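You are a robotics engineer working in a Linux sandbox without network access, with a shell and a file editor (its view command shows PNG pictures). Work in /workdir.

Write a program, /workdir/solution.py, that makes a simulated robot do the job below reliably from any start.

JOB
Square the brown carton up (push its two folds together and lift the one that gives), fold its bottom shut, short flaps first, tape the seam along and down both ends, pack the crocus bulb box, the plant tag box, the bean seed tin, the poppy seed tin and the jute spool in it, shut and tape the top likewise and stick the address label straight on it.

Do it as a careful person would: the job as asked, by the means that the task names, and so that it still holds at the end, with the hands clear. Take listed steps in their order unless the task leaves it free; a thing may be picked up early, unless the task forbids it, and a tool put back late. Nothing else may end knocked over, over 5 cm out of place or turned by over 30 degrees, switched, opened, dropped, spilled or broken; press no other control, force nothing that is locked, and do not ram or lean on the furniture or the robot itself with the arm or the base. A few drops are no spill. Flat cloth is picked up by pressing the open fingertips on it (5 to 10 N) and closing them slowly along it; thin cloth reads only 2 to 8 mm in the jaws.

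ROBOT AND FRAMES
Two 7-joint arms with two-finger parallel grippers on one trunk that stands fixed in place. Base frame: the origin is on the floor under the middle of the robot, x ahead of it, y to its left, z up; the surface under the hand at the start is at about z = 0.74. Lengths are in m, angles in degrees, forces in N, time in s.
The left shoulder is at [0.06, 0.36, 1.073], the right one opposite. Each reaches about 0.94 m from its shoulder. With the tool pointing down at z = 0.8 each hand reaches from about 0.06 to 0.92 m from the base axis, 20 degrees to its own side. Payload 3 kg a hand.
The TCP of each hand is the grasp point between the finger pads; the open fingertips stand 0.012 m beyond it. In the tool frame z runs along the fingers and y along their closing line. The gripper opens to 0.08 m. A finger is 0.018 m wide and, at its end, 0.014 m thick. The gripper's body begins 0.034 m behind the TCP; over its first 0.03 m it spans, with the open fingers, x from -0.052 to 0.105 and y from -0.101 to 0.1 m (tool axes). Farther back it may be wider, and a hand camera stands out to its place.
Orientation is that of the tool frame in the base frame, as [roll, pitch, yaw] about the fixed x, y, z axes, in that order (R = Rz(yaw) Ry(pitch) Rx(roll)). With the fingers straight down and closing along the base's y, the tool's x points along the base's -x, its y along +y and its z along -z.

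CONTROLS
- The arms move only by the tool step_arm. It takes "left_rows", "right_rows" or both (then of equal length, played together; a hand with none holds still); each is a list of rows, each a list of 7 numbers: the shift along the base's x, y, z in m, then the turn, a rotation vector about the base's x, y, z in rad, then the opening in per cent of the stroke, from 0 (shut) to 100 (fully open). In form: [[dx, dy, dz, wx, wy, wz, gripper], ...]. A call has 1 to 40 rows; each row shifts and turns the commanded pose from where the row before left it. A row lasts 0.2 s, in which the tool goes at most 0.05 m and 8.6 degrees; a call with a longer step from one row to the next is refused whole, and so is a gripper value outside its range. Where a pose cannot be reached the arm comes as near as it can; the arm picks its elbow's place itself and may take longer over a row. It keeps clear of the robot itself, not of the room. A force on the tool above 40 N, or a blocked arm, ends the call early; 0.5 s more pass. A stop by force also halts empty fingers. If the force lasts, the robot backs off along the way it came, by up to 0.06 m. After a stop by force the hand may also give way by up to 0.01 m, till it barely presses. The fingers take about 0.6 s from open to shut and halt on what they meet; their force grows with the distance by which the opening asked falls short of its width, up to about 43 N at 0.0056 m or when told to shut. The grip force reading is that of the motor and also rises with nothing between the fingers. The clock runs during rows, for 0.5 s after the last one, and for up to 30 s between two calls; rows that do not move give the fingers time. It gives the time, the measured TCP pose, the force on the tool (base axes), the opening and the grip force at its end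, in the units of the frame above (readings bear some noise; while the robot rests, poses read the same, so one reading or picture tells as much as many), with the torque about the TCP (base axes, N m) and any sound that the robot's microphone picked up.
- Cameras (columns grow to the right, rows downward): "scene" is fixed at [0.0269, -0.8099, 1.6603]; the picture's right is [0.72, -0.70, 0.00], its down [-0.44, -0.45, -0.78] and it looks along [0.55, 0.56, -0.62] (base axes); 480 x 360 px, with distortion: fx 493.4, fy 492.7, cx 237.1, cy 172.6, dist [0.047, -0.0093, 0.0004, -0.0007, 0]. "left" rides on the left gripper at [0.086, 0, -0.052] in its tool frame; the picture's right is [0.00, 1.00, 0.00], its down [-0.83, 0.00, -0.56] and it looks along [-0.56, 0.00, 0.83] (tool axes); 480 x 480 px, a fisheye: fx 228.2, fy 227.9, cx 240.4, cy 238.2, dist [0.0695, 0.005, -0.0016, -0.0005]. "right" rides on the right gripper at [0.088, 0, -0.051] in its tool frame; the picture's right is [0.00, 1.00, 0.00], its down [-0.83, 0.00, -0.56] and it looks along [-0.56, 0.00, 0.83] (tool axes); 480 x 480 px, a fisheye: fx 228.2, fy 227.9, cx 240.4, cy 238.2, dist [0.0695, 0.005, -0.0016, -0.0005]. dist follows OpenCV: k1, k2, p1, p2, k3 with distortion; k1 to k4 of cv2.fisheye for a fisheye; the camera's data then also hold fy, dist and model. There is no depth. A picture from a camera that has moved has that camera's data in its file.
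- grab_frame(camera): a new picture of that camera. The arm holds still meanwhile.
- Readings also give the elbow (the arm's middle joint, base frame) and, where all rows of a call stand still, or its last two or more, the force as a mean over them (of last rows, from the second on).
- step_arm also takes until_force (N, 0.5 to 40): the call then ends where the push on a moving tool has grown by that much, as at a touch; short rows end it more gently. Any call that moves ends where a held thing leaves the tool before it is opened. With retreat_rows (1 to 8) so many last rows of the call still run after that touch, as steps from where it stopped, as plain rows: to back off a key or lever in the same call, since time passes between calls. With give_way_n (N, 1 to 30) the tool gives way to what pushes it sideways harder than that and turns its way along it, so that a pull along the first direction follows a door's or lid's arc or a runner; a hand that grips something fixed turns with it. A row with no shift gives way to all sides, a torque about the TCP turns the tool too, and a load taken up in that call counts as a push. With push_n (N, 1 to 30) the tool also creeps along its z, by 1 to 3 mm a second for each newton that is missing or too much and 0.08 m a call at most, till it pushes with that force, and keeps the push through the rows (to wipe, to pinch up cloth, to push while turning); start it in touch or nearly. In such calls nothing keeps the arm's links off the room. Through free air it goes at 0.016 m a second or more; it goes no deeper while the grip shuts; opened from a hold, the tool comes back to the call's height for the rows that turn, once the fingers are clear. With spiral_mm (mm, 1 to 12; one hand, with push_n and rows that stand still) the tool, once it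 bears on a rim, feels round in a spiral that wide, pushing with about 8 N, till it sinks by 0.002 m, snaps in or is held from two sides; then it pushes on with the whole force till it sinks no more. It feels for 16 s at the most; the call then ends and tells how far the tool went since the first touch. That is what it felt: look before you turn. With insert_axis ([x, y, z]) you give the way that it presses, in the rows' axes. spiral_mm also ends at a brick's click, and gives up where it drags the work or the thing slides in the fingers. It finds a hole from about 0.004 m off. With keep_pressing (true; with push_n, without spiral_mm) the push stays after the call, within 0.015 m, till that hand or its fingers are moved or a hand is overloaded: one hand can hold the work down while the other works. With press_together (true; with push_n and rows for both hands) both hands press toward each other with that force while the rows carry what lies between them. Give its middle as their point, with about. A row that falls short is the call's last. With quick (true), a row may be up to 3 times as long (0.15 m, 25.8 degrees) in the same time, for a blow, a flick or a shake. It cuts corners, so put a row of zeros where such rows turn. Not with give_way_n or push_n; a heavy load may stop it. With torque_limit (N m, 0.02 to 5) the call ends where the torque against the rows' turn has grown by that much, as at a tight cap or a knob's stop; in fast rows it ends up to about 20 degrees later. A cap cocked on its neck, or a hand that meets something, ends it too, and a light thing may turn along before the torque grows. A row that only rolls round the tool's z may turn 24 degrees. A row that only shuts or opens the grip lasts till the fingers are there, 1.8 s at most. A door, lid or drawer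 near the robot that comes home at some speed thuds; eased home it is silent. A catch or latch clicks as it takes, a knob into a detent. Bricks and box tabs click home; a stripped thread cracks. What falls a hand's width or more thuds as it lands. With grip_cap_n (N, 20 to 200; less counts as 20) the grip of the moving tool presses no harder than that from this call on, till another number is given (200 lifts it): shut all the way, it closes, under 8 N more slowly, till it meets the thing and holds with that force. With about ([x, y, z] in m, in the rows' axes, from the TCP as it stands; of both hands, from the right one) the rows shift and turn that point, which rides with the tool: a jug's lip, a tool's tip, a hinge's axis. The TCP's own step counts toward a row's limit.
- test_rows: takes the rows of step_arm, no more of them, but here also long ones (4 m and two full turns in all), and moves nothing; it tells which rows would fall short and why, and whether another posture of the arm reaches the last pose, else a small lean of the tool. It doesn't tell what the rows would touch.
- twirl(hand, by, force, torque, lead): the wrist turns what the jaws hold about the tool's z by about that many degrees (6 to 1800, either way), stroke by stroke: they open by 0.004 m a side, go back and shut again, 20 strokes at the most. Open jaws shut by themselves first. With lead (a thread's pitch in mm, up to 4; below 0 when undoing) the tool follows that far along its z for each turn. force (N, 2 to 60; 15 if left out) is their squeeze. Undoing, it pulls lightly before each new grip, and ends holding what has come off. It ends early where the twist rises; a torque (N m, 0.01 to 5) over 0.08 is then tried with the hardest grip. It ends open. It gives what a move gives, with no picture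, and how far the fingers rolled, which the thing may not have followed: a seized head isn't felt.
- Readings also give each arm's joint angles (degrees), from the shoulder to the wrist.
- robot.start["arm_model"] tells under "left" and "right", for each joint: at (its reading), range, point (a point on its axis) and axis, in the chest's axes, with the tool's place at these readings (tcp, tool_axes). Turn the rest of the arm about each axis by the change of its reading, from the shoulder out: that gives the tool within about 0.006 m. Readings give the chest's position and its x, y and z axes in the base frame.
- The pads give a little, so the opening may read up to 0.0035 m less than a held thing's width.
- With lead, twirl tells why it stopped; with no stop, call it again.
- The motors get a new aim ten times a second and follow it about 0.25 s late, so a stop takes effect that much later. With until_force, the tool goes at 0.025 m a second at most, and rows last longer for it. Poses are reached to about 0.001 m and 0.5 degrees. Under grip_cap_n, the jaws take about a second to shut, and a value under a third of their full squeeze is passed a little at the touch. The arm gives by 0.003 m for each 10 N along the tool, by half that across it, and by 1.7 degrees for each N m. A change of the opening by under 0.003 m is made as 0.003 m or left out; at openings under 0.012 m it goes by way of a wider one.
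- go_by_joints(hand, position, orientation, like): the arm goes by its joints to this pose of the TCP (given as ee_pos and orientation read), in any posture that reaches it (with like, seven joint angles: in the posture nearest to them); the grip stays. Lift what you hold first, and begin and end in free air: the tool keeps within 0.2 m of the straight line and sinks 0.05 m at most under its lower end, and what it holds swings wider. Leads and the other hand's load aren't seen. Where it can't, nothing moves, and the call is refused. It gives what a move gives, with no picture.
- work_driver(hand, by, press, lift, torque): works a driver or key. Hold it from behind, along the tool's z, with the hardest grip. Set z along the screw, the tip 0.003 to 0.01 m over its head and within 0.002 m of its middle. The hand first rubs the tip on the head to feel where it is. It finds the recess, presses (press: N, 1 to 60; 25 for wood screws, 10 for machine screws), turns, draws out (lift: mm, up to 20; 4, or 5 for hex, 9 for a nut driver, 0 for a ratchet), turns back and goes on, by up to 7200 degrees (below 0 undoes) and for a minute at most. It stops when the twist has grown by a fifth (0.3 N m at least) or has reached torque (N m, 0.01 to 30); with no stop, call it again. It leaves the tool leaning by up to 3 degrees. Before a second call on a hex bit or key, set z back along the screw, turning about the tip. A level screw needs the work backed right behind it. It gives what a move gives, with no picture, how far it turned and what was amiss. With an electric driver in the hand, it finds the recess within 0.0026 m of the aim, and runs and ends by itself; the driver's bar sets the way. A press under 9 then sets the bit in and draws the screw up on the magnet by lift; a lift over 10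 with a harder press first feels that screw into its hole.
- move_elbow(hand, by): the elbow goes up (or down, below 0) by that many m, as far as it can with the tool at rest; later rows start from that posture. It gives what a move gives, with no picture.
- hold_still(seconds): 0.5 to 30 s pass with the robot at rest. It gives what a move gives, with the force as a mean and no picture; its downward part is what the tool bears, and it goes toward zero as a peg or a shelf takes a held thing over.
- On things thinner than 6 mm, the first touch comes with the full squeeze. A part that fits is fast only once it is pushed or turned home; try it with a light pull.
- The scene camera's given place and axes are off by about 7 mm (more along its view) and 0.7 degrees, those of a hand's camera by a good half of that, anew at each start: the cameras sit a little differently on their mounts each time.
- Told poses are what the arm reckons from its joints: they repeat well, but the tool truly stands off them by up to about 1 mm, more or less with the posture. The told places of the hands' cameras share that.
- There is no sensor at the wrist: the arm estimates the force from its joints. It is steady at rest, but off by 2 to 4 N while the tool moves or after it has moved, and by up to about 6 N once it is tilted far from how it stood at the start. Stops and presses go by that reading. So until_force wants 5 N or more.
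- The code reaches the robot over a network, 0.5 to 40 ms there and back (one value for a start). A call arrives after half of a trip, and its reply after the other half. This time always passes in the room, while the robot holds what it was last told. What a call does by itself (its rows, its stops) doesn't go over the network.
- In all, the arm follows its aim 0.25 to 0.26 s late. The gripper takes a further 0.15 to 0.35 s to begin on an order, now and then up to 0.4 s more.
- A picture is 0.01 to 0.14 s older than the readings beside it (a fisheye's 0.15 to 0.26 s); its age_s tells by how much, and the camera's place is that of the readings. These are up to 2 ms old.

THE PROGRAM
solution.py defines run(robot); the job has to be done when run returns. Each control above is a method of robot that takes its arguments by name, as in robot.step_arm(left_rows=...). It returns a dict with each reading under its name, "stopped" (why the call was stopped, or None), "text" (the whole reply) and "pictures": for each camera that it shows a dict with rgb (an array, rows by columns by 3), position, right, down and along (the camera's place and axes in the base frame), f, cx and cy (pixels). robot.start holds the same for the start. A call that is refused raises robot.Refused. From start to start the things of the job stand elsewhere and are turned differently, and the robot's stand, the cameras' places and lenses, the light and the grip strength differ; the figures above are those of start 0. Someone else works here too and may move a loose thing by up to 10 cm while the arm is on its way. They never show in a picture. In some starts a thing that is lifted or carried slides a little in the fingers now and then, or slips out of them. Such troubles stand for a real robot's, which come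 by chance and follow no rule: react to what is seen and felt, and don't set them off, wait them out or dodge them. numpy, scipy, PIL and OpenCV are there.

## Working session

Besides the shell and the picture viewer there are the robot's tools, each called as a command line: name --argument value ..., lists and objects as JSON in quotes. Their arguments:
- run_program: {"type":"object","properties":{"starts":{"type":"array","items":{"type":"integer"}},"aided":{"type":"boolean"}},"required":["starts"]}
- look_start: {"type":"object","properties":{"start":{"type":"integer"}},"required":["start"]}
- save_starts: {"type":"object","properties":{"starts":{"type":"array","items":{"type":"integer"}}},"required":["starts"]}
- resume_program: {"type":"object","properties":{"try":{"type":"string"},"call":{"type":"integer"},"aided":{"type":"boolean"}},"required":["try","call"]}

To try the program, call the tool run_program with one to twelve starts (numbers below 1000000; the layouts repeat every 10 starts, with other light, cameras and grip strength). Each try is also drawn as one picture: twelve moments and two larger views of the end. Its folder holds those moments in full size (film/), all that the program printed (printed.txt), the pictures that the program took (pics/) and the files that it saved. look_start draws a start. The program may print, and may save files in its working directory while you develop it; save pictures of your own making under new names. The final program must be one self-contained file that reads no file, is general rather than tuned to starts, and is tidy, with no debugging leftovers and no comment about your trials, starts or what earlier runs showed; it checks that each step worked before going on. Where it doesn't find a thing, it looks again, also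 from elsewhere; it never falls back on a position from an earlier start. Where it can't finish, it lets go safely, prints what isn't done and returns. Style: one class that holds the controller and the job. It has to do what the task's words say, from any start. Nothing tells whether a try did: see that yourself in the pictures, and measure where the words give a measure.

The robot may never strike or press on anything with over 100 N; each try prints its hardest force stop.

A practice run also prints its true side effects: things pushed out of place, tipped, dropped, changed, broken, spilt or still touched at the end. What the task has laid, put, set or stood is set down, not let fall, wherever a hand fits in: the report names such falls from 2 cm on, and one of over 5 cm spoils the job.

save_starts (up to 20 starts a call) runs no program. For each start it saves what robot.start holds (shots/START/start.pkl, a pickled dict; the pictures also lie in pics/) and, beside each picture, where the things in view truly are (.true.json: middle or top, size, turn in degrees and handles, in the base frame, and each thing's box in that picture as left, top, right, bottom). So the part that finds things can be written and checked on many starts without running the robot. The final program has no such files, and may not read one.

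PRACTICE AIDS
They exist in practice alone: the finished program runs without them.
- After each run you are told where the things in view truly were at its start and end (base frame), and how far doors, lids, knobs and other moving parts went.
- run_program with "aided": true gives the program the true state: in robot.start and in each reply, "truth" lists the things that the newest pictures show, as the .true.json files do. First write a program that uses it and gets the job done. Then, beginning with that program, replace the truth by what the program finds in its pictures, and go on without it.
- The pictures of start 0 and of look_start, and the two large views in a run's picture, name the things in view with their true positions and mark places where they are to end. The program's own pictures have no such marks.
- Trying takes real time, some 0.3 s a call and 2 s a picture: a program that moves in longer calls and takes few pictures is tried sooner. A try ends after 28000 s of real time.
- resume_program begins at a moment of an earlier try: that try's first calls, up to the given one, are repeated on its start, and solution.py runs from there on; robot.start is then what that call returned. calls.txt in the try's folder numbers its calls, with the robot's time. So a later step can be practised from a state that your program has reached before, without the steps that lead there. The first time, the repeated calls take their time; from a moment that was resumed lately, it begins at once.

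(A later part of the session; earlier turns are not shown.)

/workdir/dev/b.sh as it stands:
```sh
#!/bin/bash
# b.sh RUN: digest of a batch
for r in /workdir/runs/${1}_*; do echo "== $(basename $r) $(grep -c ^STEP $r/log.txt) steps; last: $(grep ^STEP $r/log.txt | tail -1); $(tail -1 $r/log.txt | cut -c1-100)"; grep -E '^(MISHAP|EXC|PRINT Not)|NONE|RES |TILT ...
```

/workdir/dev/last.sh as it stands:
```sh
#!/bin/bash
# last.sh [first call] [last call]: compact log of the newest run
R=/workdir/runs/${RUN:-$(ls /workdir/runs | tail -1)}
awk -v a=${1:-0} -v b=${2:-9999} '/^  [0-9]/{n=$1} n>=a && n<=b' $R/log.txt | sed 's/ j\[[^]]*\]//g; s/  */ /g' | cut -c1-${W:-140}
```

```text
pack one: a move ended early (stopped in row 7 (left hand): the held thing left the tool; the commanded pose is now the measured one)
tape seam: the tape gun has slid in the fingers
recover: a move ended early (stopped in row 34 (right hand): the held thing left the tool; the commanded pose is now the measured one)
Not done: shutting and taping the top; sticking the label on straight

start 33: the program ran to its end; ended at 1391 s after 629 calls; force stops 0; side effects: none; picture: runs/086_start33/film.png
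truly, at the start (base frame, m): crocus bulb box middle [0.592, 0.159, 0.76], turned -44.0 degrees; brown carton inside top [0.656, -0.053, 0.818], turned -112.0 degrees; plant tag box middle [0.734, 0.127, 0.752], turned 37.0 degrees; bean seed tin middle [0.632, 0.267, 0.756], turned -31.0 degrees; poppy seed tin middle [0.78, 0.295, 0.754], turned -22.0 degrees; jute spool middle [0.895, -0.13, 0.76], turned 25.0 degrees; address label middle [0.931, -0.277, 0.815], turned -93.0 degrees; brown carton back wall middle [0.64, -0.208, 0.751], turned to 178.0 degrees (shut 90.0, open 0.0); brown carton right wall middle [0.627, -0.241, 0.744], turned to 2.0 degrees (shut 90.0, open 0.0); brown carton back top flap middle [0.723, -0.242, 0.751], turned to 0.0 degrees (shut 90.0, open 0.0); brown carton right top flap middle [0.706, -0.273, 0.744], turned to -0.0 degrees (shut 90.0, open 0.0); brown carton back bottom flap middle [0.558, -0.175, 0.751], turned to 0.0 degrees (shut 90.0, open 0.0); brown carton right bottom flap middle [0.548, -0.209, 0.744], turned to -0.0 degrees (shut 90.0, open 0.0); brown carton front top flap middle [0.779, -0.103, 0.742], turned to 0.0 degrees (shut 90.0, open 0.0); brown carton left wall middle [0.71, -0.037, 0.748], turned to 2.0 degrees (shut 90.0, open 0.0); brown carton front bottom flap middle [0.615, -0.036, 0.742], turned to 0.0 degrees (shut 90.0, open 0.0)
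truly, at the end (base frame, m): brown carton middle [0.637, -0.141, 0.792], turned 164.0 degrees; address label middle [0.651, -0.066, 0.845], turned -107.0 degrees; brown carton back top flap middle [0.665, -0.029, 0.843], turned to 90.3 degrees (shut 90.0, open 0.0); brown carton front top flap middle [0.647, -0.104, 0.843], turned to 90.2 degrees (shut 90.0, open 0.0); brown carton right top flap middle [0.586, -0.046, 0.839], turned to 90.0 degrees (shut 90.0, open 0.0); brown carton left top flap middle [0.727, -0.088, 0.839], turned to 90.0 degrees (shut 90.0, open 0.0); brown carton back wall middle [0.676, 0.008, 0.792], turned to 91.3 degrees (shut 90.0, open 0.0); brown carton right wall middle [0.549, -0.036, 0.792], turned to 88.7 degrees (shut 90.0, open 0.0); brown carton left wall middle [0.764, -0.097, 0.792], turned to 88.7 degrees (shut 90.0, open 0.0); green tape gun middle [0.74, -0.47, 0.769], turned 0.0 degrees; label feeder middle [0.957, -0.278, 0.777], turned -93.0 degrees; carton leaflet middle [1.046, 0.154, 0.873], turned -71.0 degrees
truly, parts that move: brown carton back wall turns from 90 (shut) to 0 (open) degrees: 178 at the start, 46.8 to 178 on the way, 91.3 at the end; brown carton right wall turns from 90 (shut) to 0 (open) degrees: 2 at the start, 2 to 133.2 on the way, 88.7 at the end; brown carton back top flap turns from 90 (shut) to 0 (open) degrees: 0 at the start, -75.2 to 90.3 on the way, 90.3 at the end; brown carton right top flap turns from 90 (shut) to 0 (open) degrees: -0 at the start, -0 to 141 on the way, 90 at the end; brown carton back bottom flap turns from 90 (shut) to 0 (open) degrees: 0 at the start, -61.8 to 90.4 on the way, 90 at the end; brown carton right bottom flap turns from 90 (shut) to 0 (open) degrees: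 -0 at the start, -0 to 147.1 on the way, 89.7 at the end; brown carton front top flap turns from 90 (shut) to 0 (open) degrees: 0 at the start, -71.3 to 90.3 on the way, 90.2 at the end; brown carton left wall turns from 90 (shut) to 0 (open) degrees: 2 at the start, 2 to 133.2 on the way, 88.7 at the end
clear lane: a move ended early (stopped in row 3 (right hand): the held thing left the tool; the commanded pose is now the measured one)
tape seam: the tape gun has slid in the fingers
tape seam: a move ended early (stopped in row 26 (right hand): the held thing left the tool; the commanded pose is now the measured one)
tidy gun: a move ended early (stopped in row 11 (right hand): the held thing left the tool; the commanded pose is now the measured one)
pack one: a move ended early (stopped in row 3 (left hand): the held thing left the tool; the commanded pose is now the measured one)
pack one: a move ended early (stopped in row 4 (left hand): the held thing left the tool; the commanded pose is now the measured one)

start 34: the program ran to its end; ended at 1059 s after 461 calls; force stops 0; side effects: none; picture: runs/086_start34/film.png
truly, at the start (base frame, m): brown carton middle [0.744, -0.136, 0.742], turned -94.0 degrees; crocus bulb box middle [0.707, 0.041, 0.76], turned 19.0 degrees; brown carton inside top [0.699, -0.133, 0.818], turned -94.0 degrees; plant tag box middle [0.678, 0.152, 0.752], turned -76.0 degrees; bean seed tin middle [0.766, 0.197, 0.756], turned -2.0 degrees; poppy seed tin middle [0.799, 0.102, 0.754], turned 127.0 degrees; jute spool middle [0.936, -0.211, 0.76], turned -64.0 degrees; address label middle [0.919, -0.361, 0.815], turned -93.0 degrees; brown carton back bottom flap middle [0.645, -0.28, 0.751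], turned to 0.0 degrees (shut 90.0, open 0.0); brown carton back wall middle [0.734, -0.286, 0.751], turned to 178.0 degrees (shut 90.0, open 0.0); brown carton front bottom flap middle [0.655, -0.13, 0.742], turned to 0.0 degrees (shut 90.0, open 0.0); brown carton left bottom flap middle [0.661, -0.095, 0.748], turned to 0.0 degrees (shut 90.0, open 0.0); brown carton back top flap middle [0.822, -0.292, 0.751], turned to 0.0 degrees (shut 90.0, open 0.0); brown carton left wall middle [0.746, -0.101, 0.748], turned to 2.0 degrees (shut 90.0, open 0.0); green tape gun middle [0.748, -0.545, 0.769], turned 13.0 degrees; brown carton front top flap middle [0.832, -0.142, 0.742], turned to 0.0 degrees (shut 90.0, open 0.0)
truly, at the end (base frame, m): brown carton middle [0.622, -0.218, 0.792], turned 165.0 degrees; address label middle [0.639, -0.141, 0.845], turned -106.0 degrees; brown carton front top flap middle [0.632, -0.181, 0.843], turned to 90.2 degrees (shut 90.0, open 0.0); brown carton back top flap middle [0.65, -0.106, 0.843], turned to 90.3 degrees (shut 90.0, open 0.0); brown carton right top flap middle [0.57, -0.123, 0.839], turned to 90.0 degrees (shut 90.0, open 0.0); brown carton left top flap middle [0.712, -0.164, 0.839], turned to 90.0 degrees (shut 90.0, open 0.0); brown carton back wall middle [0.66, -0.069, 0.792], turned to 91.1 degrees (shut 90.0, open 0.0); brown carton right wall middle [0.533, -0.114, 0.792], turned to 88.9 degrees (shut 90.0, open 0.0); brown carton left wall middle [0.749, -0.173, 0.792], turned to 88.9 degrees (shut 90.0, open 0.0); green tape gun middle [0.751, -0.543, 0.769], turned 14.0 degrees; label feeder middle [0.945, -0.363, 0.777], turned -93.0 degrees
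truly, parts that move: brown carton back bottom flap turns from 90 (shut) to 0 (open) degrees: 0 at the start, -62 to 90.4 on the way, 90.1 at the end; brown carton back wall turns from 90 (shut) to 0 (open) degrees: 178 at the start, 47.1 to 178 on the way, 91.1 at the end; brown carton front bottom flap turns from 90 (shut) to 0 (open) degrees: 0 at the start, -61.9 to 90.4 on the way, 90 at the end; brown carton left bottom flap turns from 90 (shut) to 0 (open) degrees: 0 at the start, 0 to 152.8 on the way, 89.8 at the end; brown carton back top flap turns from 90 (shut) to 0 (open) degrees: 0 at the start, -74.2 to 90.3 on the way, 90.3 at the end; brown carton left wall turns from 90 (shut) to 0 (open) degrees: 2 at the start, 2 to 132.9 on the way, 88.9 at the end; brown carton front top flap turns from 90 (shut) to 0 (open) degrees: 0 at the start, -74.8 to 90.3 on the way, 90.2 at the end; brown carton left top flap turns from 90 (shut) to 0 (open) degrees: 0 at the start, 0 to 146.1 on the way, 90 at the end
pack one: a move ended early (stopped in row 4 (right hand): the held thing left the tool; the commanded pose is now the measured one)
pack one: a move ended early (stopped in row 12 (right hand): the held thing left the tool; the commanded pose is now the measured one)

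start 35: the program ran to its end; ended at 1006 s after 440 calls; force stops 7, the hardest at 46 N; side effects: none; picture: runs/086_start35/film.png
truly, at the start (base frame, m): brown carton middle [0.635, -0.119, 0.742], turned -66.0 degrees; crocus bulb box middle [0.643, 0.08, 0.76], turned -179.0 degrees; brown carton inside top [0.594, -0.138, 0.818], turned -66.0 degrees; plant tag box middle [0.828, -0.049, 0.752], turned -72.0 degrees; bean seed tin middle [0.626, 0.33, 0.756], turned -91.0 degrees; poppy seed tin middle [0.715, 0.177, 0.754], turned 58.0 degrees; jute spool middle [0.775, 0.098, 0.76], turned -141.0 degrees; address label middle [0.947, -0.299, 0.815], turned -102.0 degrees; brown carton back bottom flap middle [0.615, -0.292, 0.751], turned to 0.0 degrees (shut 90.0, open 0.0); brown carton back wall middle [0.696, -0.257, 0.751], turned to 178.0 degrees (shut 90.0, open 0.0); brown carton front bottom flap middle [0.554, -0.155, 0.742], turned to 0.0 degrees (shut 90.0, open 0.0); brown carton left bottom flap middle [0.543, -0.122, 0.748], turned to 0.0 degrees (shut 90.0, open 0.0); brown carton back top flap middle [0.777, -0.221, 0.751], turned to 0.0 degrees (shut 90.0, open 0.0); brown carton left wall middle [0.621, -0.087, 0.748], turned to 2.0 degrees (shut 90.0, open 0.0); brown carton front top flap middle [0.716, -0.083, 0.742], turned to 0.0 degrees (shut 90.0, open 0.0); brown carton left top flap middle [0.699, -0.053, 0.748], turned to 0.0 degrees (shut 90.0, open 0.0)
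truly, at the end (base frame, m): brown carton middle [0.624, -0.211, 0.792], turned 164.0 degrees; crocus bulb box middle [0.657, -0.091, 0.763], turned 164.0 degrees; plant tag box middle [0.646, -0.13, 0.784], turned 74.0 degrees; bean seed tin middle [0.689, -0.148, 0.772], turned -126.0 degrees; jute spool middle [0.627, -0.187, 0.763], turned 78.0 degrees; address label middle [0.947, -0.299, 0.815], turned -102.0 degrees; brown carton front top flap middle [0.621, -0.219, 0.88], turned to -13.4 degrees (shut 90.0, open 0.0); brown carton back top flap middle [0.666, -0.059, 0.881], turned to -6.5 degrees (shut 90.0, open 0.0); brown carton left top flap middle [0.716, -0.159, 0.85], turned to 73.6 degrees (shut 90.0, open 0.0); brown carton right top flap middle [0.573, -0.115, 0.844], turned to 82.5 degrees (shut 90.0, open 0.0); brown carton back wall middle [0.664, -0.063, 0.792], turned to 91.1 degrees (shut 90.0, open 0.0); brown carton left wall middle [0.751, -0.168, 0.792], turned to 88.9 degrees (shut 90.0, open 0.0); brown carton right wall middle [0.537, -0.105, 0.792], turned to 88.9 degrees (shut 90.0, open 0.0); brown carton front bottom flap middle [0.634, -0.174, 0.742], turned to 90.0 degrees (shut 90.0, open 0.0); brown carton left bottom flap middle [0.715, -0.158, 0.745], turned to 89.7 degrees (shut 90.0, open 0.0); label feeder middle [0.972, -0.304, 0.777], turned -102.0 degrees
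truly, parts that move: brown carton back bottom flap turns from 90 (shut) to 0 (open) degrees: 0 at the start, -61.7 to 90.4 on the way, 90 at the end; brown carton back wall turns from 90 (shut) to 0 (open) degrees: 178 at the start, 46.9 to 178 on the way, 91.1 at the end; brown carton front bottom flap turns from 90 (shut) to 0 (open) degrees: 0 at the start, -61.6 to 90.4 on the way, 90 at the end; brown carton left bottom flap turns from 90 (shut) to 0 (open) degrees: 0 at the start, 0 to 151.9 on the way, 89.7 at the end; brown carton back top flap turns from 90 (shut) to 0 (open) degrees: 0 at the start, -72.9 to 13.3 on the way, -6.5 at the end; brown carton left wall turns from 90 (shut) to 0 (open) degrees: 2 at the start, 2 to 133.1 on the way, 88.9 at the end; brown carton front top flap turns from 90 (shut) to 0 (open) degrees: 0 at the start, -74.4 to 10.9 on the way, -13.4 at the end; brown carton left top flap turns from 90 (shut) to 0 (open) degrees: 0 at the start, 0 to 122.7 on the way, 73.6 at the end
fold long flaps: a move ended early (stopped in row 9 (right hand): the force on the tool passed its limit at 46 N (the readings are from after the stop); the commanded pose is now the measured one)
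tidy gun: a move ended early (out of reach)
fold long flaps: a move ended early (stopped in row 9 (right hand): the force on the tool passed its limit at 44 N (the readings are from after the stop); the commanded pose is now the measured one)
fold long flaps: a move ended early (stopped in row 9 (right hand): the force on the tool passed its limit at 44 N (the readings are from after the stop); the commanded pose is now the measured one)
fold long flaps: a move ended early (stopped in row 9 (right hand): the force on the tool passed its limit at 44 N (the readings are from after the stop); the commanded pose is now the measured one)
fold long flaps: a move ended early (stopped in row 9 (right hand): the force on the tool passed its limit at 44 N (the readings are from after the stop); the commanded pose is now the measured one)
fold long flaps: a move ended early (stopped in row 9 (right hand): the force on the tool passed its limit at 46 N (the readings are from after the stop); the commanded pose is now the measured one)
fold long flaps: a move ended early (stopped in row 9 (right hand): the force on the tool passed its limit at 44 N (the readings are from after the stop); the commanded pose is now the measured one)
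Not done: shutting and taping the top; sticking the label on straight

start 36: the program ran to its end; ended at 959 s after 410 calls; force stops 0; side effects: none; picture: runs/086_start36/film.png
truly, at the start (base frame, m): brown carton middle [0.626, -0.173, 0.742], turned -84.0 degrees; crocus bulb box middle [0.869, -0.008, 0.76], turned -49.0 degrees; brown carton inside top [0.582, -0.178, 0.818], turned -84.0 degrees; plant tag box middle [0.745, 0.189, 0.752], turned 18.0 degrees; bean seed tin middle [0.597, 0.163, 0.756], turned 68.0 degrees; poppy seed tin middle [0.841, 0.138, 0.754], turned 164.0 degrees; jute spool middle [0.836, -0.171, 0.76], turned 46.0 degrees; address label middle [0.922, -0.396, 0.815], turned -90.0 degrees; brown carton back bottom flap middle [0.554, -0.332, 0.751], turned to 0.0 degrees (shut 90.0, open 0.0); brown carton back wall middle [0.642, -0.322, 0.751], turned to 178.0 degrees (shut 90.0, open 0.0); brown carton front bottom flap middle [0.538, -0.183, 0.742], turned to 0.0 degrees (shut 90.0, open 0.0); brown carton left bottom flap middle [0.538, -0.147, 0.748], turned to 0.0 degrees (shut 90.0, open 0.0); brown carton left wall middle [0.622, -0.138, 0.748], turned to 2.0 degrees (shut 90.0, open 0.0); brown carton back top flap middle [0.731, -0.312, 0.751], turned to 0.0 degrees (shut 90.0, open 0.0); brown carton front top flap middle [0.714, -0.163, 0.742], turned to 0.0 degrees (shut 90.0, open 0.0); brown carton left top flap middle [0.707, -0.129, 0.748], turned to 0.0 degrees (shut 90.0, open 0.0)
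truly, at the end (base frame, m): brown carton middle [0.624, -0.217, 0.792], turned 164.0 degrees; address label middle [0.642, -0.14, 0.845], turned -107.0 degrees; brown carton front top flap middle [0.635, -0.18, 0.843], turned to 90.3 degrees (shut 90.0, open 0.0); brown carton back top flap middle [0.653, -0.105, 0.843], turned to 90.3 degrees (shut 90.0, open 0.0); brown carton right top flap middle [0.573, -0.122, 0.839], turned to 90.0 degrees (shut 90.0, open 0.0); brown carton left top flap middle [0.715, -0.163, 0.839], turned to 90.0 degrees (shut 90.0, open 0.0); brown carton back wall middle [0.664, -0.068, 0.792], turned to 91.1 degrees (shut 90.0, open 0.0); brown carton right wall middle [0.536, -0.112, 0.792], turned to 88.9 degrees (shut 90.0, open 0.0); brown carton left wall middle [0.752, -0.173, 0.792], turned to 88.9 degrees (shut 90.0, open 0.0); label feeder middle [0.948, -0.396, 0.777], turned -90.0 degrees; green tape gun middle [0.731, -0.615, 0.769], turned -7.0 degrees
truly, parts that move: brown carton back bottom flap turns from 90 (shut) to 0 (open) degrees: 0 at the start, -61.7 to 90.4 on the way, 90 at the end; brown carton back wall turns from 90 (shut) to 0 (open) degrees: 178 at the start, 46.7 to 178 on the way, 91.1 at the end; brown carton front bottom flap turns from 90 (shut) to 0 (open) degrees: 0 at the start, -61.4 to 90.4 on the way, 90 at the end; brown carton left bottom flap turns from 90 (shut) to 0 (open) degrees: 0 at the start, 0 to 152.7 on the way, 89.7 at the end; brown carton left wall turns from 90 (shut) to 0 (open) degrees: 2 at the start, 2 to 133.3 on the way, 88.9 at the end; brown carton back top flap turns from 90 (shut) to 0 (open) degrees: 0 at the start, -72.5 to 90.3 on the way, 90.3 at the end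; brown carton front top flap turns from 90 (shut) to 0 (open) degrees: 0 at the start, -75.2 to 90.3 on the way, 90.3 at the end; brown carton left top flap turns from 90 (shut) to 0 (open) degrees: 0 at the start, 0 to 146.2 on the way, 90 at the end

start 37: the program ran to its end; ended at 1105 s after 507 calls; force stops 0; side effects: none; picture: runs/086_start37/film.png
truly, at the start (base frame, m): brown carton middle [0.621, -0.095, 0.742], turned -82.0 degrees; crocus bulb box middle [0.827, 0.226, 0.76], turned -88.0 degrees; brown carton inside top [0.577, -0.101, 0.818], turned -82.0 degrees; plant tag box middle [0.606, 0.366, 0.752], turned 104.0 degrees; bean seed tin middle [0.665, 0.198, 0.756], turned -24.0 degrees; poppy seed tin middle [0.735, 0.117, 0.754], turned -90.0 degrees; jute spool middle [0.892, -0.154, 0.76], turned 35.0 degrees; address label middle [0.935, -0.281, 0.815], turned -84.0 degrees; brown carton back wall middle [0.642, -0.243, 0.751], turned to 178.0 degrees (shut 90.0, open 0.0); brown carton back bottom flap middle [0.554, -0.255, 0.751], turned to 0.0 degrees (shut 90.0, open 0.0); brown carton back top flap middle [0.73, -0.231, 0.751], turned to 0.0 degrees (shut 90.0, open 0.0); brown carton front bottom flap middle [0.533, -0.107, 0.742], turned to 0.0 degrees (shut 90.0, open 0.0); brown carton left wall middle [0.616, -0.06, 0.748], turned to 2.0 degrees (shut 90.0, open 0.0); brown carton front top flap middle [0.709, -0.083, 0.742], turned to 0.0 degrees (shut 90.0, open 0.0); brown carton left bottom flap middle [0.532, -0.072, 0.748], turned to 0.0 degrees (shut 90.0, open 0.0); brown carton left top flap middle [0.7, -0.048, 0.748], turned to 0.0 degrees (shut 90.0, open 0.0)
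truly, at the end (base frame, m): brown carton middle [0.616, -0.215, 0.792], turned 164.0 degrees; jute spool middle [0.619, -0.191, 0.763], turned 105.0 degrees; address label middle [0.935, -0.281, 0.815], turned -84.0 degrees; green tape gun middle [0.811, -0.654, 0.769], turned 96.0 degrees; brown carton back top flap middle [0.649, -0.089, 0.873], turned to 37.8 degrees (shut 90.0, open 0.0); brown carton back wall middle [0.655, -0.066, 0.792], turned to 91.2 degrees (shut 90.0, open 0.0); brown carton right top flap middle [0.565, -0.12, 0.841], turned to 87.1 degrees (shut 90.0, open 0.0)
truly, parts that move: brown carton back wall turns from 90 (shut) to 0 (open) degrees: 178 at the start, 48.2 to 178 on the way, 91.2 at the end; brown carton back bottom flap turns from 90 (shut) to 0 (open) degrees: 0 at the start, -61.4 to 90.3 on the way, 90.1 at the end; brown carton back top flap turns from 90 (shut) to 0 (open) degrees: 0 at the start, -70.4 to 90.3 on the way, 37.8 at the end; brown carton front bottom flap turns from 90 (shut) to 0 (open) degrees: 0 at the start, -61.7 to 90.4 on the way, 90 at the end; brown carton left wall turns from 90 (shut) to 0 (open) degrees: 2 at the start, 2 to 131.8 on the way, 88.8 at the end; brown carton front top flap turns from 90 (shut) to 0 (open) degrees: 0 at the start, -76.1 to 90.3 on the way, 37.2 at the end; brown carton left bottom flap turns from 90 (shut) to 0 (open) degrees: 0 at the start, 0 to 150.9 on the way, 89.7 at the end; brown carton left top flap turns from 90 (shut) to 0 (open) degrees: 0 at the start, 0 to 146.1 on the way, 88.6 at the end
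pack one: a move ended early (stopped in row 6 (left hand): the held thing left the tool; the commanded pose is now the measured one)
tape seam: a move ended early (stopped in row 11 (right hand): the held thing left the tool; the commanded pose is now the measured one)
tidy gun: a move ended early (stopped in row 7 (right hand): the held thing left the tool; the commanded pose is now the measured one)
tidy gun: a move ended early (out of reach)
tidy gun: a move ended early (out of reach)
tidy gun: a move ended early (out of reach)
tidy gun: a move ended early (out of reach)
tidy gun: a move ended early (out of reach)
tidy gun: a move ended early (out of reach)
Not done: shutting and taping the top; sticking the label on straight; putting the tape gun back

start 38: the program ran to its end; ended at 1131 s after 505 calls; force stops 0; side effects: none; picture: runs/086_start38/film.png
truly, at the start (base frame, m): brown carton middle [0.744, -0.077, 0.742], turned -83.0 degrees; crocus bulb box middle [0.64, 0.165, 0.76], turned 43.0 degrees; brown carton inside top [0.699, -0.083, 0.818], turned -83.0 degrees; plant tag box middle [0.777, 0.121, 0.752], turned -81.0 degrees; bean seed tin middle [0.897, 0.138, 0.756], turned 4.0 degrees; poppy seed tin middle [0.792, 0.271, 0.754], turned -57.0 degrees; jute spool middle [0.58, 0.055, 0.76], turned 91.0 degrees; address label middle [0.955, -0.296, 0.815], turned -116.0 degrees; brown carton back bottom flap middle [0.674, -0.237, 0.751], turned to 0.0 degrees (shut 90.0, open 0.0); brown carton front bottom flap middle [0.655, -0.088, 0.742], turned to 0.0 degrees (shut 90.0, open 0.0); brown carton back wall middle [0.762, -0.226, 0.751], turned to 178.0 degrees (shut 90.0, open 0.0); brown carton left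 bottom flap middle [0.655, -0.053, 0.748], turned to 0.0 degrees (shut 90.0, open 0.0); brown carton right wall middle [0.766, -0.261, 0.744], turned to 2.0 degrees (shut 90.0, open 0.0); brown carton left wall middle [0.739, -0.042, 0.748], turned to 2.0 degrees (shut 90.0, open 0.0); brown carton back top flap middle [0.85, -0.215, 0.751], turned to 0.0 degrees (shut 90.0, open 0.0); brown carton front top flap middle [0.832, -0.066, 0.742], turned to 0.0 degrees (shut 90.0, open 0.0)
truly, at the end (base frame, m): brown carton middle [0.645, -0.13, 0.792], turned 164.0 degrees; address label middle [0.665, -0.055, 0.845], turned -107.0 degrees; brown carton back top flap middle [0.677, -0.019, 0.843], turned to 90.3 degrees (shut 90.0, open 0.0); brown carton front top flap middle [0.655, -0.093, 0.843], turned to 90.3 degrees (shut 90.0, open 0.0); brown carton right top flap middle [0.595, -0.036, 0.839], turned to 90.0 degrees (shut 90.0, open 0.0); brown carton left top flap middle [0.737, -0.076, 0.839], turned to 90.0 degrees (shut 90.0, open 0.0); brown carton back wall middle [0.688, 0.018, 0.792], turned to 90.0 degrees (shut 90.0, open 0.0); brown carton right wall middle [0.559, -0.025, 0.792], turned to 90.0 degrees (shut 90.0, open 0.0); brown carton left wall middle [0.774, -0.087, 0.792], turned to 90.0 degrees (shut 90.0, open 0.0); label feeder middle [0.979, -0.308, 0.777], turned -116.0 degrees
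truly, parts that move: brown carton back bottom flap turns from 90 (shut) to 0 (open) degrees: 0 at the start, -61.5 to 90.3 on the way, 90 at the end; brown carton front bottom flap turns from 90 (shut) to 0 (open) degrees: 0 at the start, -61.6 to 90.4 on the way, 90 at the end; brown carton back wall turns from 90 (shut) to 0 (open) degrees: 178 at the start, 46.3 to 178 on the way, 90 at the end; brown carton left bottom flap turns from 90 (shut) to 0 (open) degrees: 0 at the start, 0 to 149 on the way, 89.7 at the end; brown carton right wall turns from 90 (shut) to 0 (open) degrees: 2 at the start, 2 to 133.7 on the way, 90 at the end; brown carton left wall turns from 90 (shut) to 0 (open) degrees: 2 at the start, 2 to 133.7 on the way, 90 at the end; brown carton back top flap turns from 90 (shut) to 0 (open) degrees: 0 at the start, -73.2 to 90.3 on the way, 90.3 at the end; brown carton front top flap turns from 90 (shut) to 0 (open) degrees: 0 at the start, -75.7 to 90.3 on the way, 90.3 at the end
pack one: a move ended early (stopped in row 5 (left hand): the held thing left the tool; the commanded pose is now the measured one)
pack one: the bean seed tin is not in the carton
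tape seam: the tape gun has slid in the fingers

start 39: the program ran to its end; ended at 1104 s after 493 calls; force stops 0; side effects: none; picture: runs/086_start39/film.png
truly, at the start (base frame, m): brown carton middle [0.728, 0.07, 0.742], turned -106.0 degrees; crocus bulb box middle [0.93, 0.217, 0.76], turned 172.0 degrees; brown carton inside top [0.685, 0.082, 0.818], turned -106.0 degrees; plant tag box middle [0.613, 0.383, 0.752], turned 63.0 degrees; bean seed tin middle [0.562, 0.209, 0.756], turned 5.0 degrees; poppy seed tin middle [0.842, 0.354, 0.754], turned -168.0 degrees; jute spool middle [0.721, 0.302, 0.76], turned -94.0 degrees; address label middle [0.903, -0.228, 0.815], turned -92.0 degrees; brown carton back bottom flap middle [0.603, -0.05, 0.751], turned to 0.0 degrees (shut 90.0, open 0.0); brown carton right bottom flap middle [0.597, -0.085, 0.744], turned to -0.0 degrees (shut 90.0, open 0.0); brown carton back wall middle [0.688, -0.074, 0.751], turned to 178.0 degrees (shut 90.0, open 0.0); brown carton front bottom flap middle [0.643, 0.094, 0.742], turned to 0.0 degrees (shut 90.0, open 0.0); brown carton left bottom flap middle [0.656, 0.127, 0.748], turned to 0.0 degrees (shut 90.0, open 0.0); brown carton back top flap middle [0.774, -0.098, 0.751], turned to 0.0 degrees (shut 90.0, open 0.0); brown carton left wall middle [0.738, 0.104, 0.748], turned to 2.0 degrees (shut 90.0, open 0.0); brown carton front top flap middle [0.814, 0.047, 0.742], turned to 0.0 degrees (shut 90.0, open 0.0)
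truly, at the end (base frame, m): brown carton middle [0.634, -0.116, 0.792], turned 165.0 degrees; address label middle [0.651, -0.04, 0.845], turned -106.0 degrees; brown carton back top flap middle [0.662, -0.004, 0.843], turned to 90.3 degrees (shut 90.0, open 0.0); brown carton front top flap middle [0.644, -0.079, 0.843], turned to 90.2 degrees (shut 90.0, open 0.0); brown carton left top flap middle [0.724, -0.061, 0.839], turned to 90.0 degrees (shut 90.0, open 0.0); brown carton right top flap middle [0.582, -0.022, 0.839], turned to 90.0 degrees (shut 90.0, open 0.0); brown carton back wall middle [0.672, 0.033, 0.792], turned to 90.7 degrees (shut 90.0, open 0.0); brown carton left wall middle [0.761, -0.071, 0.792], turned to 89.3 degrees (shut 90.0, open 0.0); brown carton right wall middle [0.545, -0.013, 0.792], turned to 89.3 degrees (shut 90.0, open 0.0); label feeder middle [0.929, -0.228, 0.777], turned -92.0 degrees; green tape gun middle [0.808, -0.406, 0.769], turned 11.0 degrees
truly, parts that move: brown carton back bottom flap turns from 90 (shut) to 0 (open) degrees: 0 at the start, -62.2 to 90.4 on the way, 90.1 at the end; brown carton right bottom flap turns from 90 (shut) to 0 (open) degrees: -0 at the start, -0.1 to 149.6 on the way, 89.8 at the end; brown carton back wall turns from 90 (shut) to 0 (open) degrees: 178 at the start, 47.1 to 178 on the way, 90.7 at the end; brown carton front bottom flap turns from 90 (shut) to 0 (open) degrees: 0 at the start, -61.5 to 90.4 on the way, 90 at the end; brown carton left bottom flap turns from 90 (shut) to 0 (open) degrees: 0 at the start, 0 to 149.6 on the way, 89.7 at the end; brown carton back top flap turns from 90 (shut) to 0 (open) degrees: 0 at the start, -78.4 to 90.3 on the way, 90.3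 at the end; brown carton left wall turns from 90 (shut) to 0 (open) degrees: 2 at the start, 2 to 132.9 on the way, 89.3 at the end; brown carton front top flap turns from 90 (shut) to 0 (open) degrees: 0 at the start, -71.5 to 90.3 on the way, 90.2 at the end
pack one: a move ended early (stopped in row 13 (left hand): the held thing left the tool; the commanded pose is now the measured one)
tidy gun: a move ended early (out of reach)
tape seam: a move ended early (stopped in row 5 (right hand): the held thing left the tool; the commanded pose is now the measured one)
```

```bash
cd /workdir; N=14 W=170 dev/b.sh 086
```

```text
== 086_start30 28 steps; last: STEP press_label call 408; END 424
SEE 191 good crocus bulb box NONE truth [ 0.65  -0.107  0.764] tilt 0 0s
SEE 207 good plant tag box NONE truth [ 0.648 -0.111  0.796] tilt 0 0s
SEE 223 good bean seed tin NONE truth [ 0.584 -0.122  0.763] tilt 0 1s
SEE 239 good jute spool NONE truth [ 0.627 -0.182  0.764] tilt 0 1s
MISHAP a move ended early (stopped in row 6 (left hand): the held thing left the tool; the comman [('pack_one', 1581), ('move_good', 1848), ('move_good', 1566), ('put_dow
SEE 291 good poppy seed tin NONE truth [ 0.702 -0.159  0.761] tilt 0 0s
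== 086_start31 31 steps; last: STEP press_label call 441; END 457
MISHAP a move ended early (stopped in row 30 (right hand): the held thing left the tool; the comm [('tape_seam', 1322), ('put_down', 861)]
SEE 161 gun green tape gun NONE 3s
SEE 164 gun  (0.631,-0.530,48) m0.63 no truth FLIPPED 2s
SEE 167 gun  (0.627,-0.529,49) m0.66 err 1,1,-0 TILT 176 FLIPPED 0s
MISHAP a move ended early (stopped in row 7 (right hand): the held thing left the tool; the comma [('tidy_gun', 1241)]
SEE 187 gun green tape gun NONE 3s
SEE 190 gun  (0.603,-0.523,45) m0.61 no truth FLIPPED 2s
SEE 193 gun  (0.602,-0.525,46) m0.68 err -0,3,0 TILT 176 FLIPPED 0s
SEE 255 good crocus bulb box NONE truth [ 0.652 -0.106  0.764] tilt 0 0s
SEE 271 good plant tag box NONE truth [ 0.649 -0.114  0.796] tilt 0 0s
SEE 287 good bean seed tin NONE truth [ 0.576 -0.126  0.763] tilt 0 1s
SEE 303 good poppy seed tin NONE truth [ 0.703 -0.163  0.761] tilt 0 0s
SEE 319 good jute spool NONE truth [ 0.628 -0.177  0.764] tilt 0 1s
== 086_start32 44 steps; last: STEP tape_seam call 951; END 1003
MISHAP a move ended early (stopped in row 4 (right hand): the held thing left the tool; the comma [('tape_seam', 1294)]
SEE 133 good bean seed tin NONE truth [0.651 0.075 0.756] tilt 0 2s
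SEE 136 good bean seed tin NONE truth [0.651 0.075 0.756] tilt 0 1s
MISHAP a move ended early (stopped in row 3 (left hand): the held thing left the tool; the comman [('pack_one', 1581), ('move_good', 1848), ('move_good', 1566), ('put_dow
SEE 430 good bean seed tin NONE truth [0.651 0.075 0.756] tilt 0 2s
SEE 433 good bean seed tin NONE truth [0.651 0.075 0.756] tilt 0 1s
SEE 436 good bean seed tin NONE truth [0.651 0.075 0.756] tilt 0 1s
SEE 439 good bean seed tin NONE truth [0.651 0.075 0.756] tilt 0 1s
SEE 458 good crocus bulb box NONE truth [ 0.65  -0.108  0.764] tilt 0 0s
MISHAP a move ended early (stopped in row 3 (left hand): the held thing left the tool; the comman [('pack_one', 1581), ('move_good', 1848), ('move_good', 1566), ('put_dow
SEE 481 good bean seed tin NONE truth [0.651 0.075 0.756] tilt 0 2s
SEE 484 good bean seed tin NONE truth [0.651 0.075 0.756] tilt 0 1s
SEE 487 good bean seed tin NONE truth [0.651 0.075 0.756] tilt 0 1s
SEE 490 good bean seed tin NONE truth [0.651 0.075 0.756] tilt 0 1s
== 086_start33 41 steps; last: STEP press_label call 613; END 629
MISHAP a move ended early (stopped in row 3 (right hand): the held thing left the tool; the comma [('clear_lane', 1576), ('move_good', 1848), ('move_good', 1566), ('put_d
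MISHAP the tape gun has slid in the fingers [('tape_seam', 1298)]
SEE 163 good bean s (0.632,0.263,17) m0.73 err 0,-4,48 ODD 2s
SEE 163 good poppy  (0.778,0.291,153) m0.80 err -2,-4,-5 ODD 0s
MISHAP a move ended early (stopped in row 26 (right hand): the held thing left the tool; the comm [('tape_seam', 1322), ('put_down', 861)]
MISHAP a move ended early (stopped in row 11 (right hand): the held thing left the tool; the comm [('tidy_gun', 1251), ('put_down', 861)]
SEE 364 good crocus bulb box NONE truth [ 0.649 -0.105  0.764] tilt 0 0s
SEE 380 good plant tag box NONE truth [ 0.647 -0.11   0.796] tilt 0 0s
SEE 396 good bean seed tin NONE truth [ 0.582 -0.119  0.763] tilt 0 1s
MISHAP a move ended early (stopped in row 3 (left hand): the held thing left the tool; the comman [('pack_one', 1581), ('move_good', 1848), ('move_good', 1566), ('put_dow
MISHAP a move ended early (stopped in row 4 (left hand): the held thing left the tool; the comman [('pack_one', 1581), ('move_good', 1848), ('move_good', 1566), ('put_dow
SEE 443 good poppy  (0.778,0.288,145) m0.76 err 2,-3,85 TILT 87 ODD 0s
SEE 459 good jute spool NONE truth [ 0.627 -0.188  0.764] tilt 0 1s
SEE 461 good poppy  (0.778,0.289,148) m1.00 err 2,-2,88 TILT 87 ODD 0s
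== 086_start34 31 steps; last: STEP press_label call 445; END 461
SEE 216 good crocus bulb box NONE truth [ 0.651 -0.106  0.764] tilt 0 0s
SEE 232 good plant tag box NONE truth [ 0.65  -0.114  0.796] tilt 0 0s
SEE 248 good bean seed tin NONE truth [ 0.583 -0.123  0.763] tilt 0 1s
SEE 264 good poppy seed tin NONE truth [ 0.704 -0.158  0.761] tilt 0 0s
MISHAP a move ended early (stopped in row 4 (right hand): the held thing left the tool; the comma [('pack_one', 1581), ('move_good', 1848), ('move_good', 1566), ('put_dow
MISHAP a move ended early (stopped in row 12 (right hand): the held thing left the tool; the comm [('pack_one', 1581), ('move_good', 1848), ('move_good', 1566), ('put_dow
SEE 328 good jute spool NONE truth [ 0.624 -0.188  0.764] tilt 0 1s
== 086_start35 37 steps; last: STEP fold_long_flaps call 432; END 440
SEE 9 good bean s (0.625,0.324,-0) m0.66 err -1,-6,-89 ODD 2s
SEE 208 good crocus bulb box NONE truth [ 0.653 -0.115  0.764] tilt 0 0s
SEE 224 good plant tag box NONE truth [ 0.648 -0.137  0.796] tilt 0 0s
SEE 240 good poppy seed tin NONE truth [ 0.582 -0.144  0.761] tilt 0 0s
SEE 256 good jute spool NONE truth [ 0.626 -0.206  0.764] tilt 0 1s
SEE 258 good bean s (0.626,0.331,-6) m0.60 err -0,1,85 ODD 0s
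SEE 270 good bean s (0.573,0.282,-6) m0.57 err 2,1 TILT 87 0s
SEE 284 good bean seed tin NONE truth [ 0.686 -0.169  0.772] tilt 86 1s
MISHAP a move ended early (stopped in row 9 (right hand): the force on the tool passed its limit  [('fold_long_flaps', 1182)]
SEE 335 gun  (0.940,-0.530,-187) m0.74 no truth FLIPPED 1s
MISHAP a move ended early (out of reach) [('tidy_gun', 1239), ('reach_for_gun', 1204)]
MISHAP a move ended early (stopped in row 9 (right hand): the force on the tool passed its limit  [('fold_long_flaps', 1182)]
MISHAP a move ended early (stopped in row 9 (right hand): the force on the tool passed its limit  [('fold_long_flaps', 1182)]
MISHAP a move ended early (stopped in row 9 (right hand): the force on the tool passed its limit  [('fold_long_flaps', 1182)]
== 086_start36 27 steps; last: STEP press_label call 394; END 410
SEE 211 good crocus bulb box NONE truth [ 0.629 -0.175  0.764] tilt 0 0s
SEE 227 good plant tag box NONE truth [ 0.633 -0.159  0.796] tilt 0 0s
SEE 243 good bean seed tin NONE truth [ 0.585 -0.127  0.763] tilt 0 1s
SEE 259 good poppy seed tin NONE truth [ 0.689 -0.157  0.761] tilt 0 0s
SEE 275 good jute spool NONE truth [ 0.652 -0.099  0.764] tilt 0 1s
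== 086_start37 41 steps; last: STEP tidy_gun call 499; END 507
SEE 201 good crocus bulb box NONE truth [ 0.65  -0.098  0.764] tilt 0 0s
SEE 217 good plant tag box NONE truth [ 0.645 -0.114  0.796] tilt 0 0s
SEE 237 good bean seed tin NONE truth [ 0.58  -0.128  0.763] tilt 0 1s
MISHAP a move ended early (stopped in row 6 (left hand): the held thing left the tool; the comman [('pack_one', 1581), ('move_good', 1848), ('move_good', 1566), ('put_dow
SEE 261 good poppy seed tin NONE truth [0.736 0.078 0.762] tilt 87 0s
SEE 264 good poppy seed tin NONE truth [0.736 0.078 0.762] tilt 87 0s
SEE 267 good poppy seed tin NONE truth [0.736 0.078 0.762] tilt 87 0s
SEE 270 good poppy  (0.738,0.080,101) m0.65 err 2,2,37 TILT 87 ODD 0s
SEE 286 good jute spool NONE truth [ 0.621 -0.19   0.764] tilt 0 1s
SEE 288 good poppy  (0.735,0.075,95) m0.98 err -1,-3,31 TILT 87 ODD 0s
SEE 314 good poppy seed tin NONE truth [ 0.701 -0.162  0.761] tilt 0 0s
MISHAP a move ended early (stopped in row 11 (right hand): the held thing left the tool; the comm [('tape_seam', 1295)]
MISHAP a move ended early (stopped in row 7 (right hand): the held thing left the tool; the comma [('tidy_gun', 1251), ('put_down', 861)]
MISHAP a move ended early (out of reach) [('tidy_gun', 1248), ('reach_for_gun', 1204)]
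== 086_start38 33 steps; last: STEP press_label call 489; END 505
SEE 207 good crocus bulb box NONE truth [ 0.67  -0.099  0.764] tilt 0 0s
SEE 223 good plant tag box NONE truth [ 0.67  -0.106  0.796] tilt 0 0s
SEE 239 good poppy seed tin NONE truth [ 0.602 -0.116  0.761] tilt 0 0s
SEE 255 good jute spool NONE truth [ 0.648 -0.175  0.764] tilt 0 1s
MISHAP a move ended early (stopped in row 5 (left hand): the held thing left the tool; the comman [('pack_one', 1581), ('move_good', 1848), ('move_good', 1566), ('put_dow
MISHAP the bean seed tin is not in the carton [('pack_one', 1581), ('move_good', 1848), ('move_good', 1570)]
SEE 321 good bean seed tin NONE truth [ 0.716 -0.148  0.763] tilt 0 1s
SEE 324 good bean seed tin NONE truth [ 0.716 -0.148  0.763] tilt 0 1s
SEE 327 good bean seed tin NONE truth [ 0.716 -0.148  0.763] tilt 0 1s
SEE 330 good bean seed tin NONE truth [ 0.716 -0.148  0.763] tilt 0 1s
SEE 333 good bean seed tin NONE truth [ 0.716 -0.148  0.763] tilt 0 1s
MISHAP the tape gun has slid in the fingers [('tape_seam', 1298)]
== 086_start39 35 steps; last: STEP press_label call 477; END 493
MISHAP a move ended early (stopped in row 13 (left hand): the held thing left the tool; the comma [('pack_one', 1581), ('move_good', 1848), ('move_good', 1566), ('put_dow
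MISHAP a move ended early (out of reach) [('tidy_gun', 1248), ('reach_for_gun', 1204)]
SEE 232 good plant tag box NONE truth [ 0.65  -0.111  0.756] tilt 0 0s
SEE 248 good bean seed tin NONE truth [ 0.585 -0.119  0.763] tilt 0 1s
SEE 264 good poppy seed tin NONE truth [ 0.705 -0.157  0.761] tilt 0 0s
SEE 280 good jute spool NONE truth [ 0.629 -0.181  0.764] tilt 0 1s
SEE 312 good crocus bulb box NONE truth [ 0.653 -0.108  0.788] tilt 0 0s
MISHAP a move ended early (stopped in row 5 (right hand): the held thing left the tool; the comma [('tape_seam', 1295)]
```

```bash
cd /workdir; for k in 32 35 37; do echo == $k; grep -E '^(STEP|MISHAP)' runs/086_start$k/log.txt | awk '{ if ($1=="STEP") printf "%s@%s ", $2, $4; else printf "[!] " }'; echo; done; RUN=086_start32 W=130 dev/last.sh 690 1003 | grep -E '^(STEP|SEE.*(carton|tape|alike|gun)|MISHAP)' | cut -c1-130 | head -70
```

```text
== 32
survey@0 clear_lane@9 open_tube@21 stand_up@40 square_tube@50 fold_short_flaps@70 raise_long_flaps@82 fold_long_flaps@96 tape_seam@105 [!] recover@118 tape_seam@139 check_seam@192 check_seam@252 check_seam@311 check_seam@371 tip_on_end@374 tip_upright@388 spread_long_flaps@400 pack_one@407 [!] recover@415 pack_one@442 pack_one@458 [!] recover@466 pack_one@493 [!] recover@502 pack_one@529 pack_one@545 pack_one@561 pack_one@565 pack_one@581 turn_for_folding@597 fold_short_flaps@607 raise_long_flaps@618 fold_long_flaps@632 tape_seam@641 tape_seam@693 [!] recover@708 [!] recover@712 tidy_gun@727 tape_seam@741 tape_seam@792 tape_seam@846 tape_seam@899 tape_seam@951 
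== 35
survey@0 clear_lane@9 open_tube@21 stand_up@40 square_tube@50 fold_short_flaps@70 raise_long_flaps@82 fold_long_flaps@96 tape_seam@107 check_seam@158 tip_on_end@161 tip_upright@173 spread_long_flaps@185 pack_one@192 pack_one@208 pack_one@224 pack_one@240 pack_one@256 pack_one@268 turn_for_folding@284 fold_short_flaps@294 raise_long_flaps@305 fold_long_flaps@319 [!] recover@321 tidy_gun@335 [!] recover@338 fold_long_flaps@352 [!] recover@354 fold_long_flaps@368 [!] recover@370 fold_long_flaps@384 [!] recover@386 fold_long_flaps@400 [!] recover@402 fold_long_flaps@416 [!] recover@418 fold_long_flaps@432 [!] 
== 37
survey@0 clear_lane@9 open_tube@21 stand_up@34 square_tube@44 fold_short_flaps@64 raise_long_flaps@76 fold_long_flaps@90 tape_seam@99 check_seam@151 tip_on_end@154 tip_upright@166 spread_long_flaps@178 pack_one@185 pack_one@201 pack_one@217 pack_one@221 pack_one@237 [!] recover@246 pack_one@270 pack_one@286 pack_one@298 turn_for_folding@314 fold_short_flaps@324 raise_long_flaps@334 fold_long_flaps@350 tape_seam@359 [!] recover@373 tidy_gun@388 [!] recover@398 tidy_gun@413 [!] recover@415 tidy_gun@430 [!] recover@432 tidy_gun@447 [!] recover@449 tidy_gun@464 [!] recover@466 tidy_gun@482 [!] recover@484 tidy_gun@499 [!] 
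SEE 693 carton (0.659,-0.123,-9) upT sh90 f[37, 88, 39, 88] m0.86 err -1,1,-0,-0,-0,-1,1,2 DOUBT 15s
STEP tape_seam call 693
SEE 697 gun (0.711,-0.535,21) m0.85 err 1,0,0 0s
SEE 699 fitted gun m0.90 d1 0s
SEE 708 alike 0.684 0s
MISHAP the tape gun has slid in the fingers [('tape_seam', 1298)]
STEP recover call 708
MISHAP a move ended early (stopped in row 34 (right hand): the held thing left the tool; the comm [('recover', 1846), ('recover', 
STEP recover call 712
SEE 724 carton (0.656,-0.123,-10) upT sh91 f[37, 88, 39, 88] m0.90 err -1,1,-0,0,-0,-1,2,2 DOUBT 15s
SEE 727 gun (0.692,-0.599,22) m0.80 err 1,2,-1 3s
STEP tidy_gun call 727
SEE 730 gun (0.692,-0.600,23) m0.80 err 1,1,0 0s
SEE 732 fitted gun m0.92 d1 0s
SEE 741 gun (0.707,-0.537,21) m0.82 err 1,-0,0 0s
STEP tape_seam call 741
SEE 745 gun (0.707,-0.537,21) m0.88 err 1,-1,-0 0s
SEE 747 fitted gun m0.90 d1 0s
SEE 756 alike 0.725 0s
SEE 788 gun (0.710,-0.535,21) m0.82 err 1,-0,0 0s
SEE 792 carton (0.653,-0.122,-11) upT sh91 f[29, 88, 39, 88] m0.86 err -1,1,-0,-0,-0,-1,1,2 DOUBT 15s
STEP tape_seam call 792
SEE 796 gun (0.711,-0.534,21) m0.87 err 1,1,0 0s
SEE 798 fitted gun m0.90 d1 0s
SEE 808 alike 0.789 0s
SEE 840 gun (0.711,-0.533,21) m0.75 err 1,1,0 0s
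SEE 846 carton (0.652,-0.140,-5) upT sh90 f[37, 88, 38, 88] m0.83 err -1,0,0,-0,0,-1,0,2 DOUBT 16s
STEP tape_seam call 846
SEE 850 gun (0.711,-0.533,21) m0.83 err 1,1,-0 0s
SEE 852 fitted gun m0.91 d2 0s
SEE 861 alike 0.797 0s
SEE 893 gun (0.713,-0.535,21) m0.80 err 1,0,-0 0s
SEE 899 carton (0.656,-0.136,-5) upT sh91 f[37, 88, 40, 88] m0.82 err -0,2,0,0,-0,-1,3,2 DOUBT 13s
STEP tape_seam call 899
SEE 903 gun (0.713,-0.535,21) m0.84 err 1,-0,-0 0s
SEE 905 fitted gun m0.91 d1 0s
SEE 914 alike 0.841 0s
SEE 947 gun (0.713,-0.536,21) m0.81 err 1,-1,0 0s
SEE 951 carton (0.656,-0.142,-5) upT sh90 f[37, 88, 39, 88] m0.84 err -1,1,-0,-0,-0,-1,2,2 DOUBT 14s
STEP tape_seam call 951
SEE 955 gun (0.712,-0.535,21) m0.87 err 0,-0,0 0s
SEE 957 fitted gun m0.91 d1 0s
SEE 966 alike 0.771 0s
SEE 993 gun (0.712,-0.534,21) m0.80 err 1,1,0 0s
SEE 997 carton (0.651,-0.138,-8) upT sh90 f[29, 88, 39, 88] m0.85 err -1,1,-0,-0,-1,-1,2,2 DOUBT 12s
```

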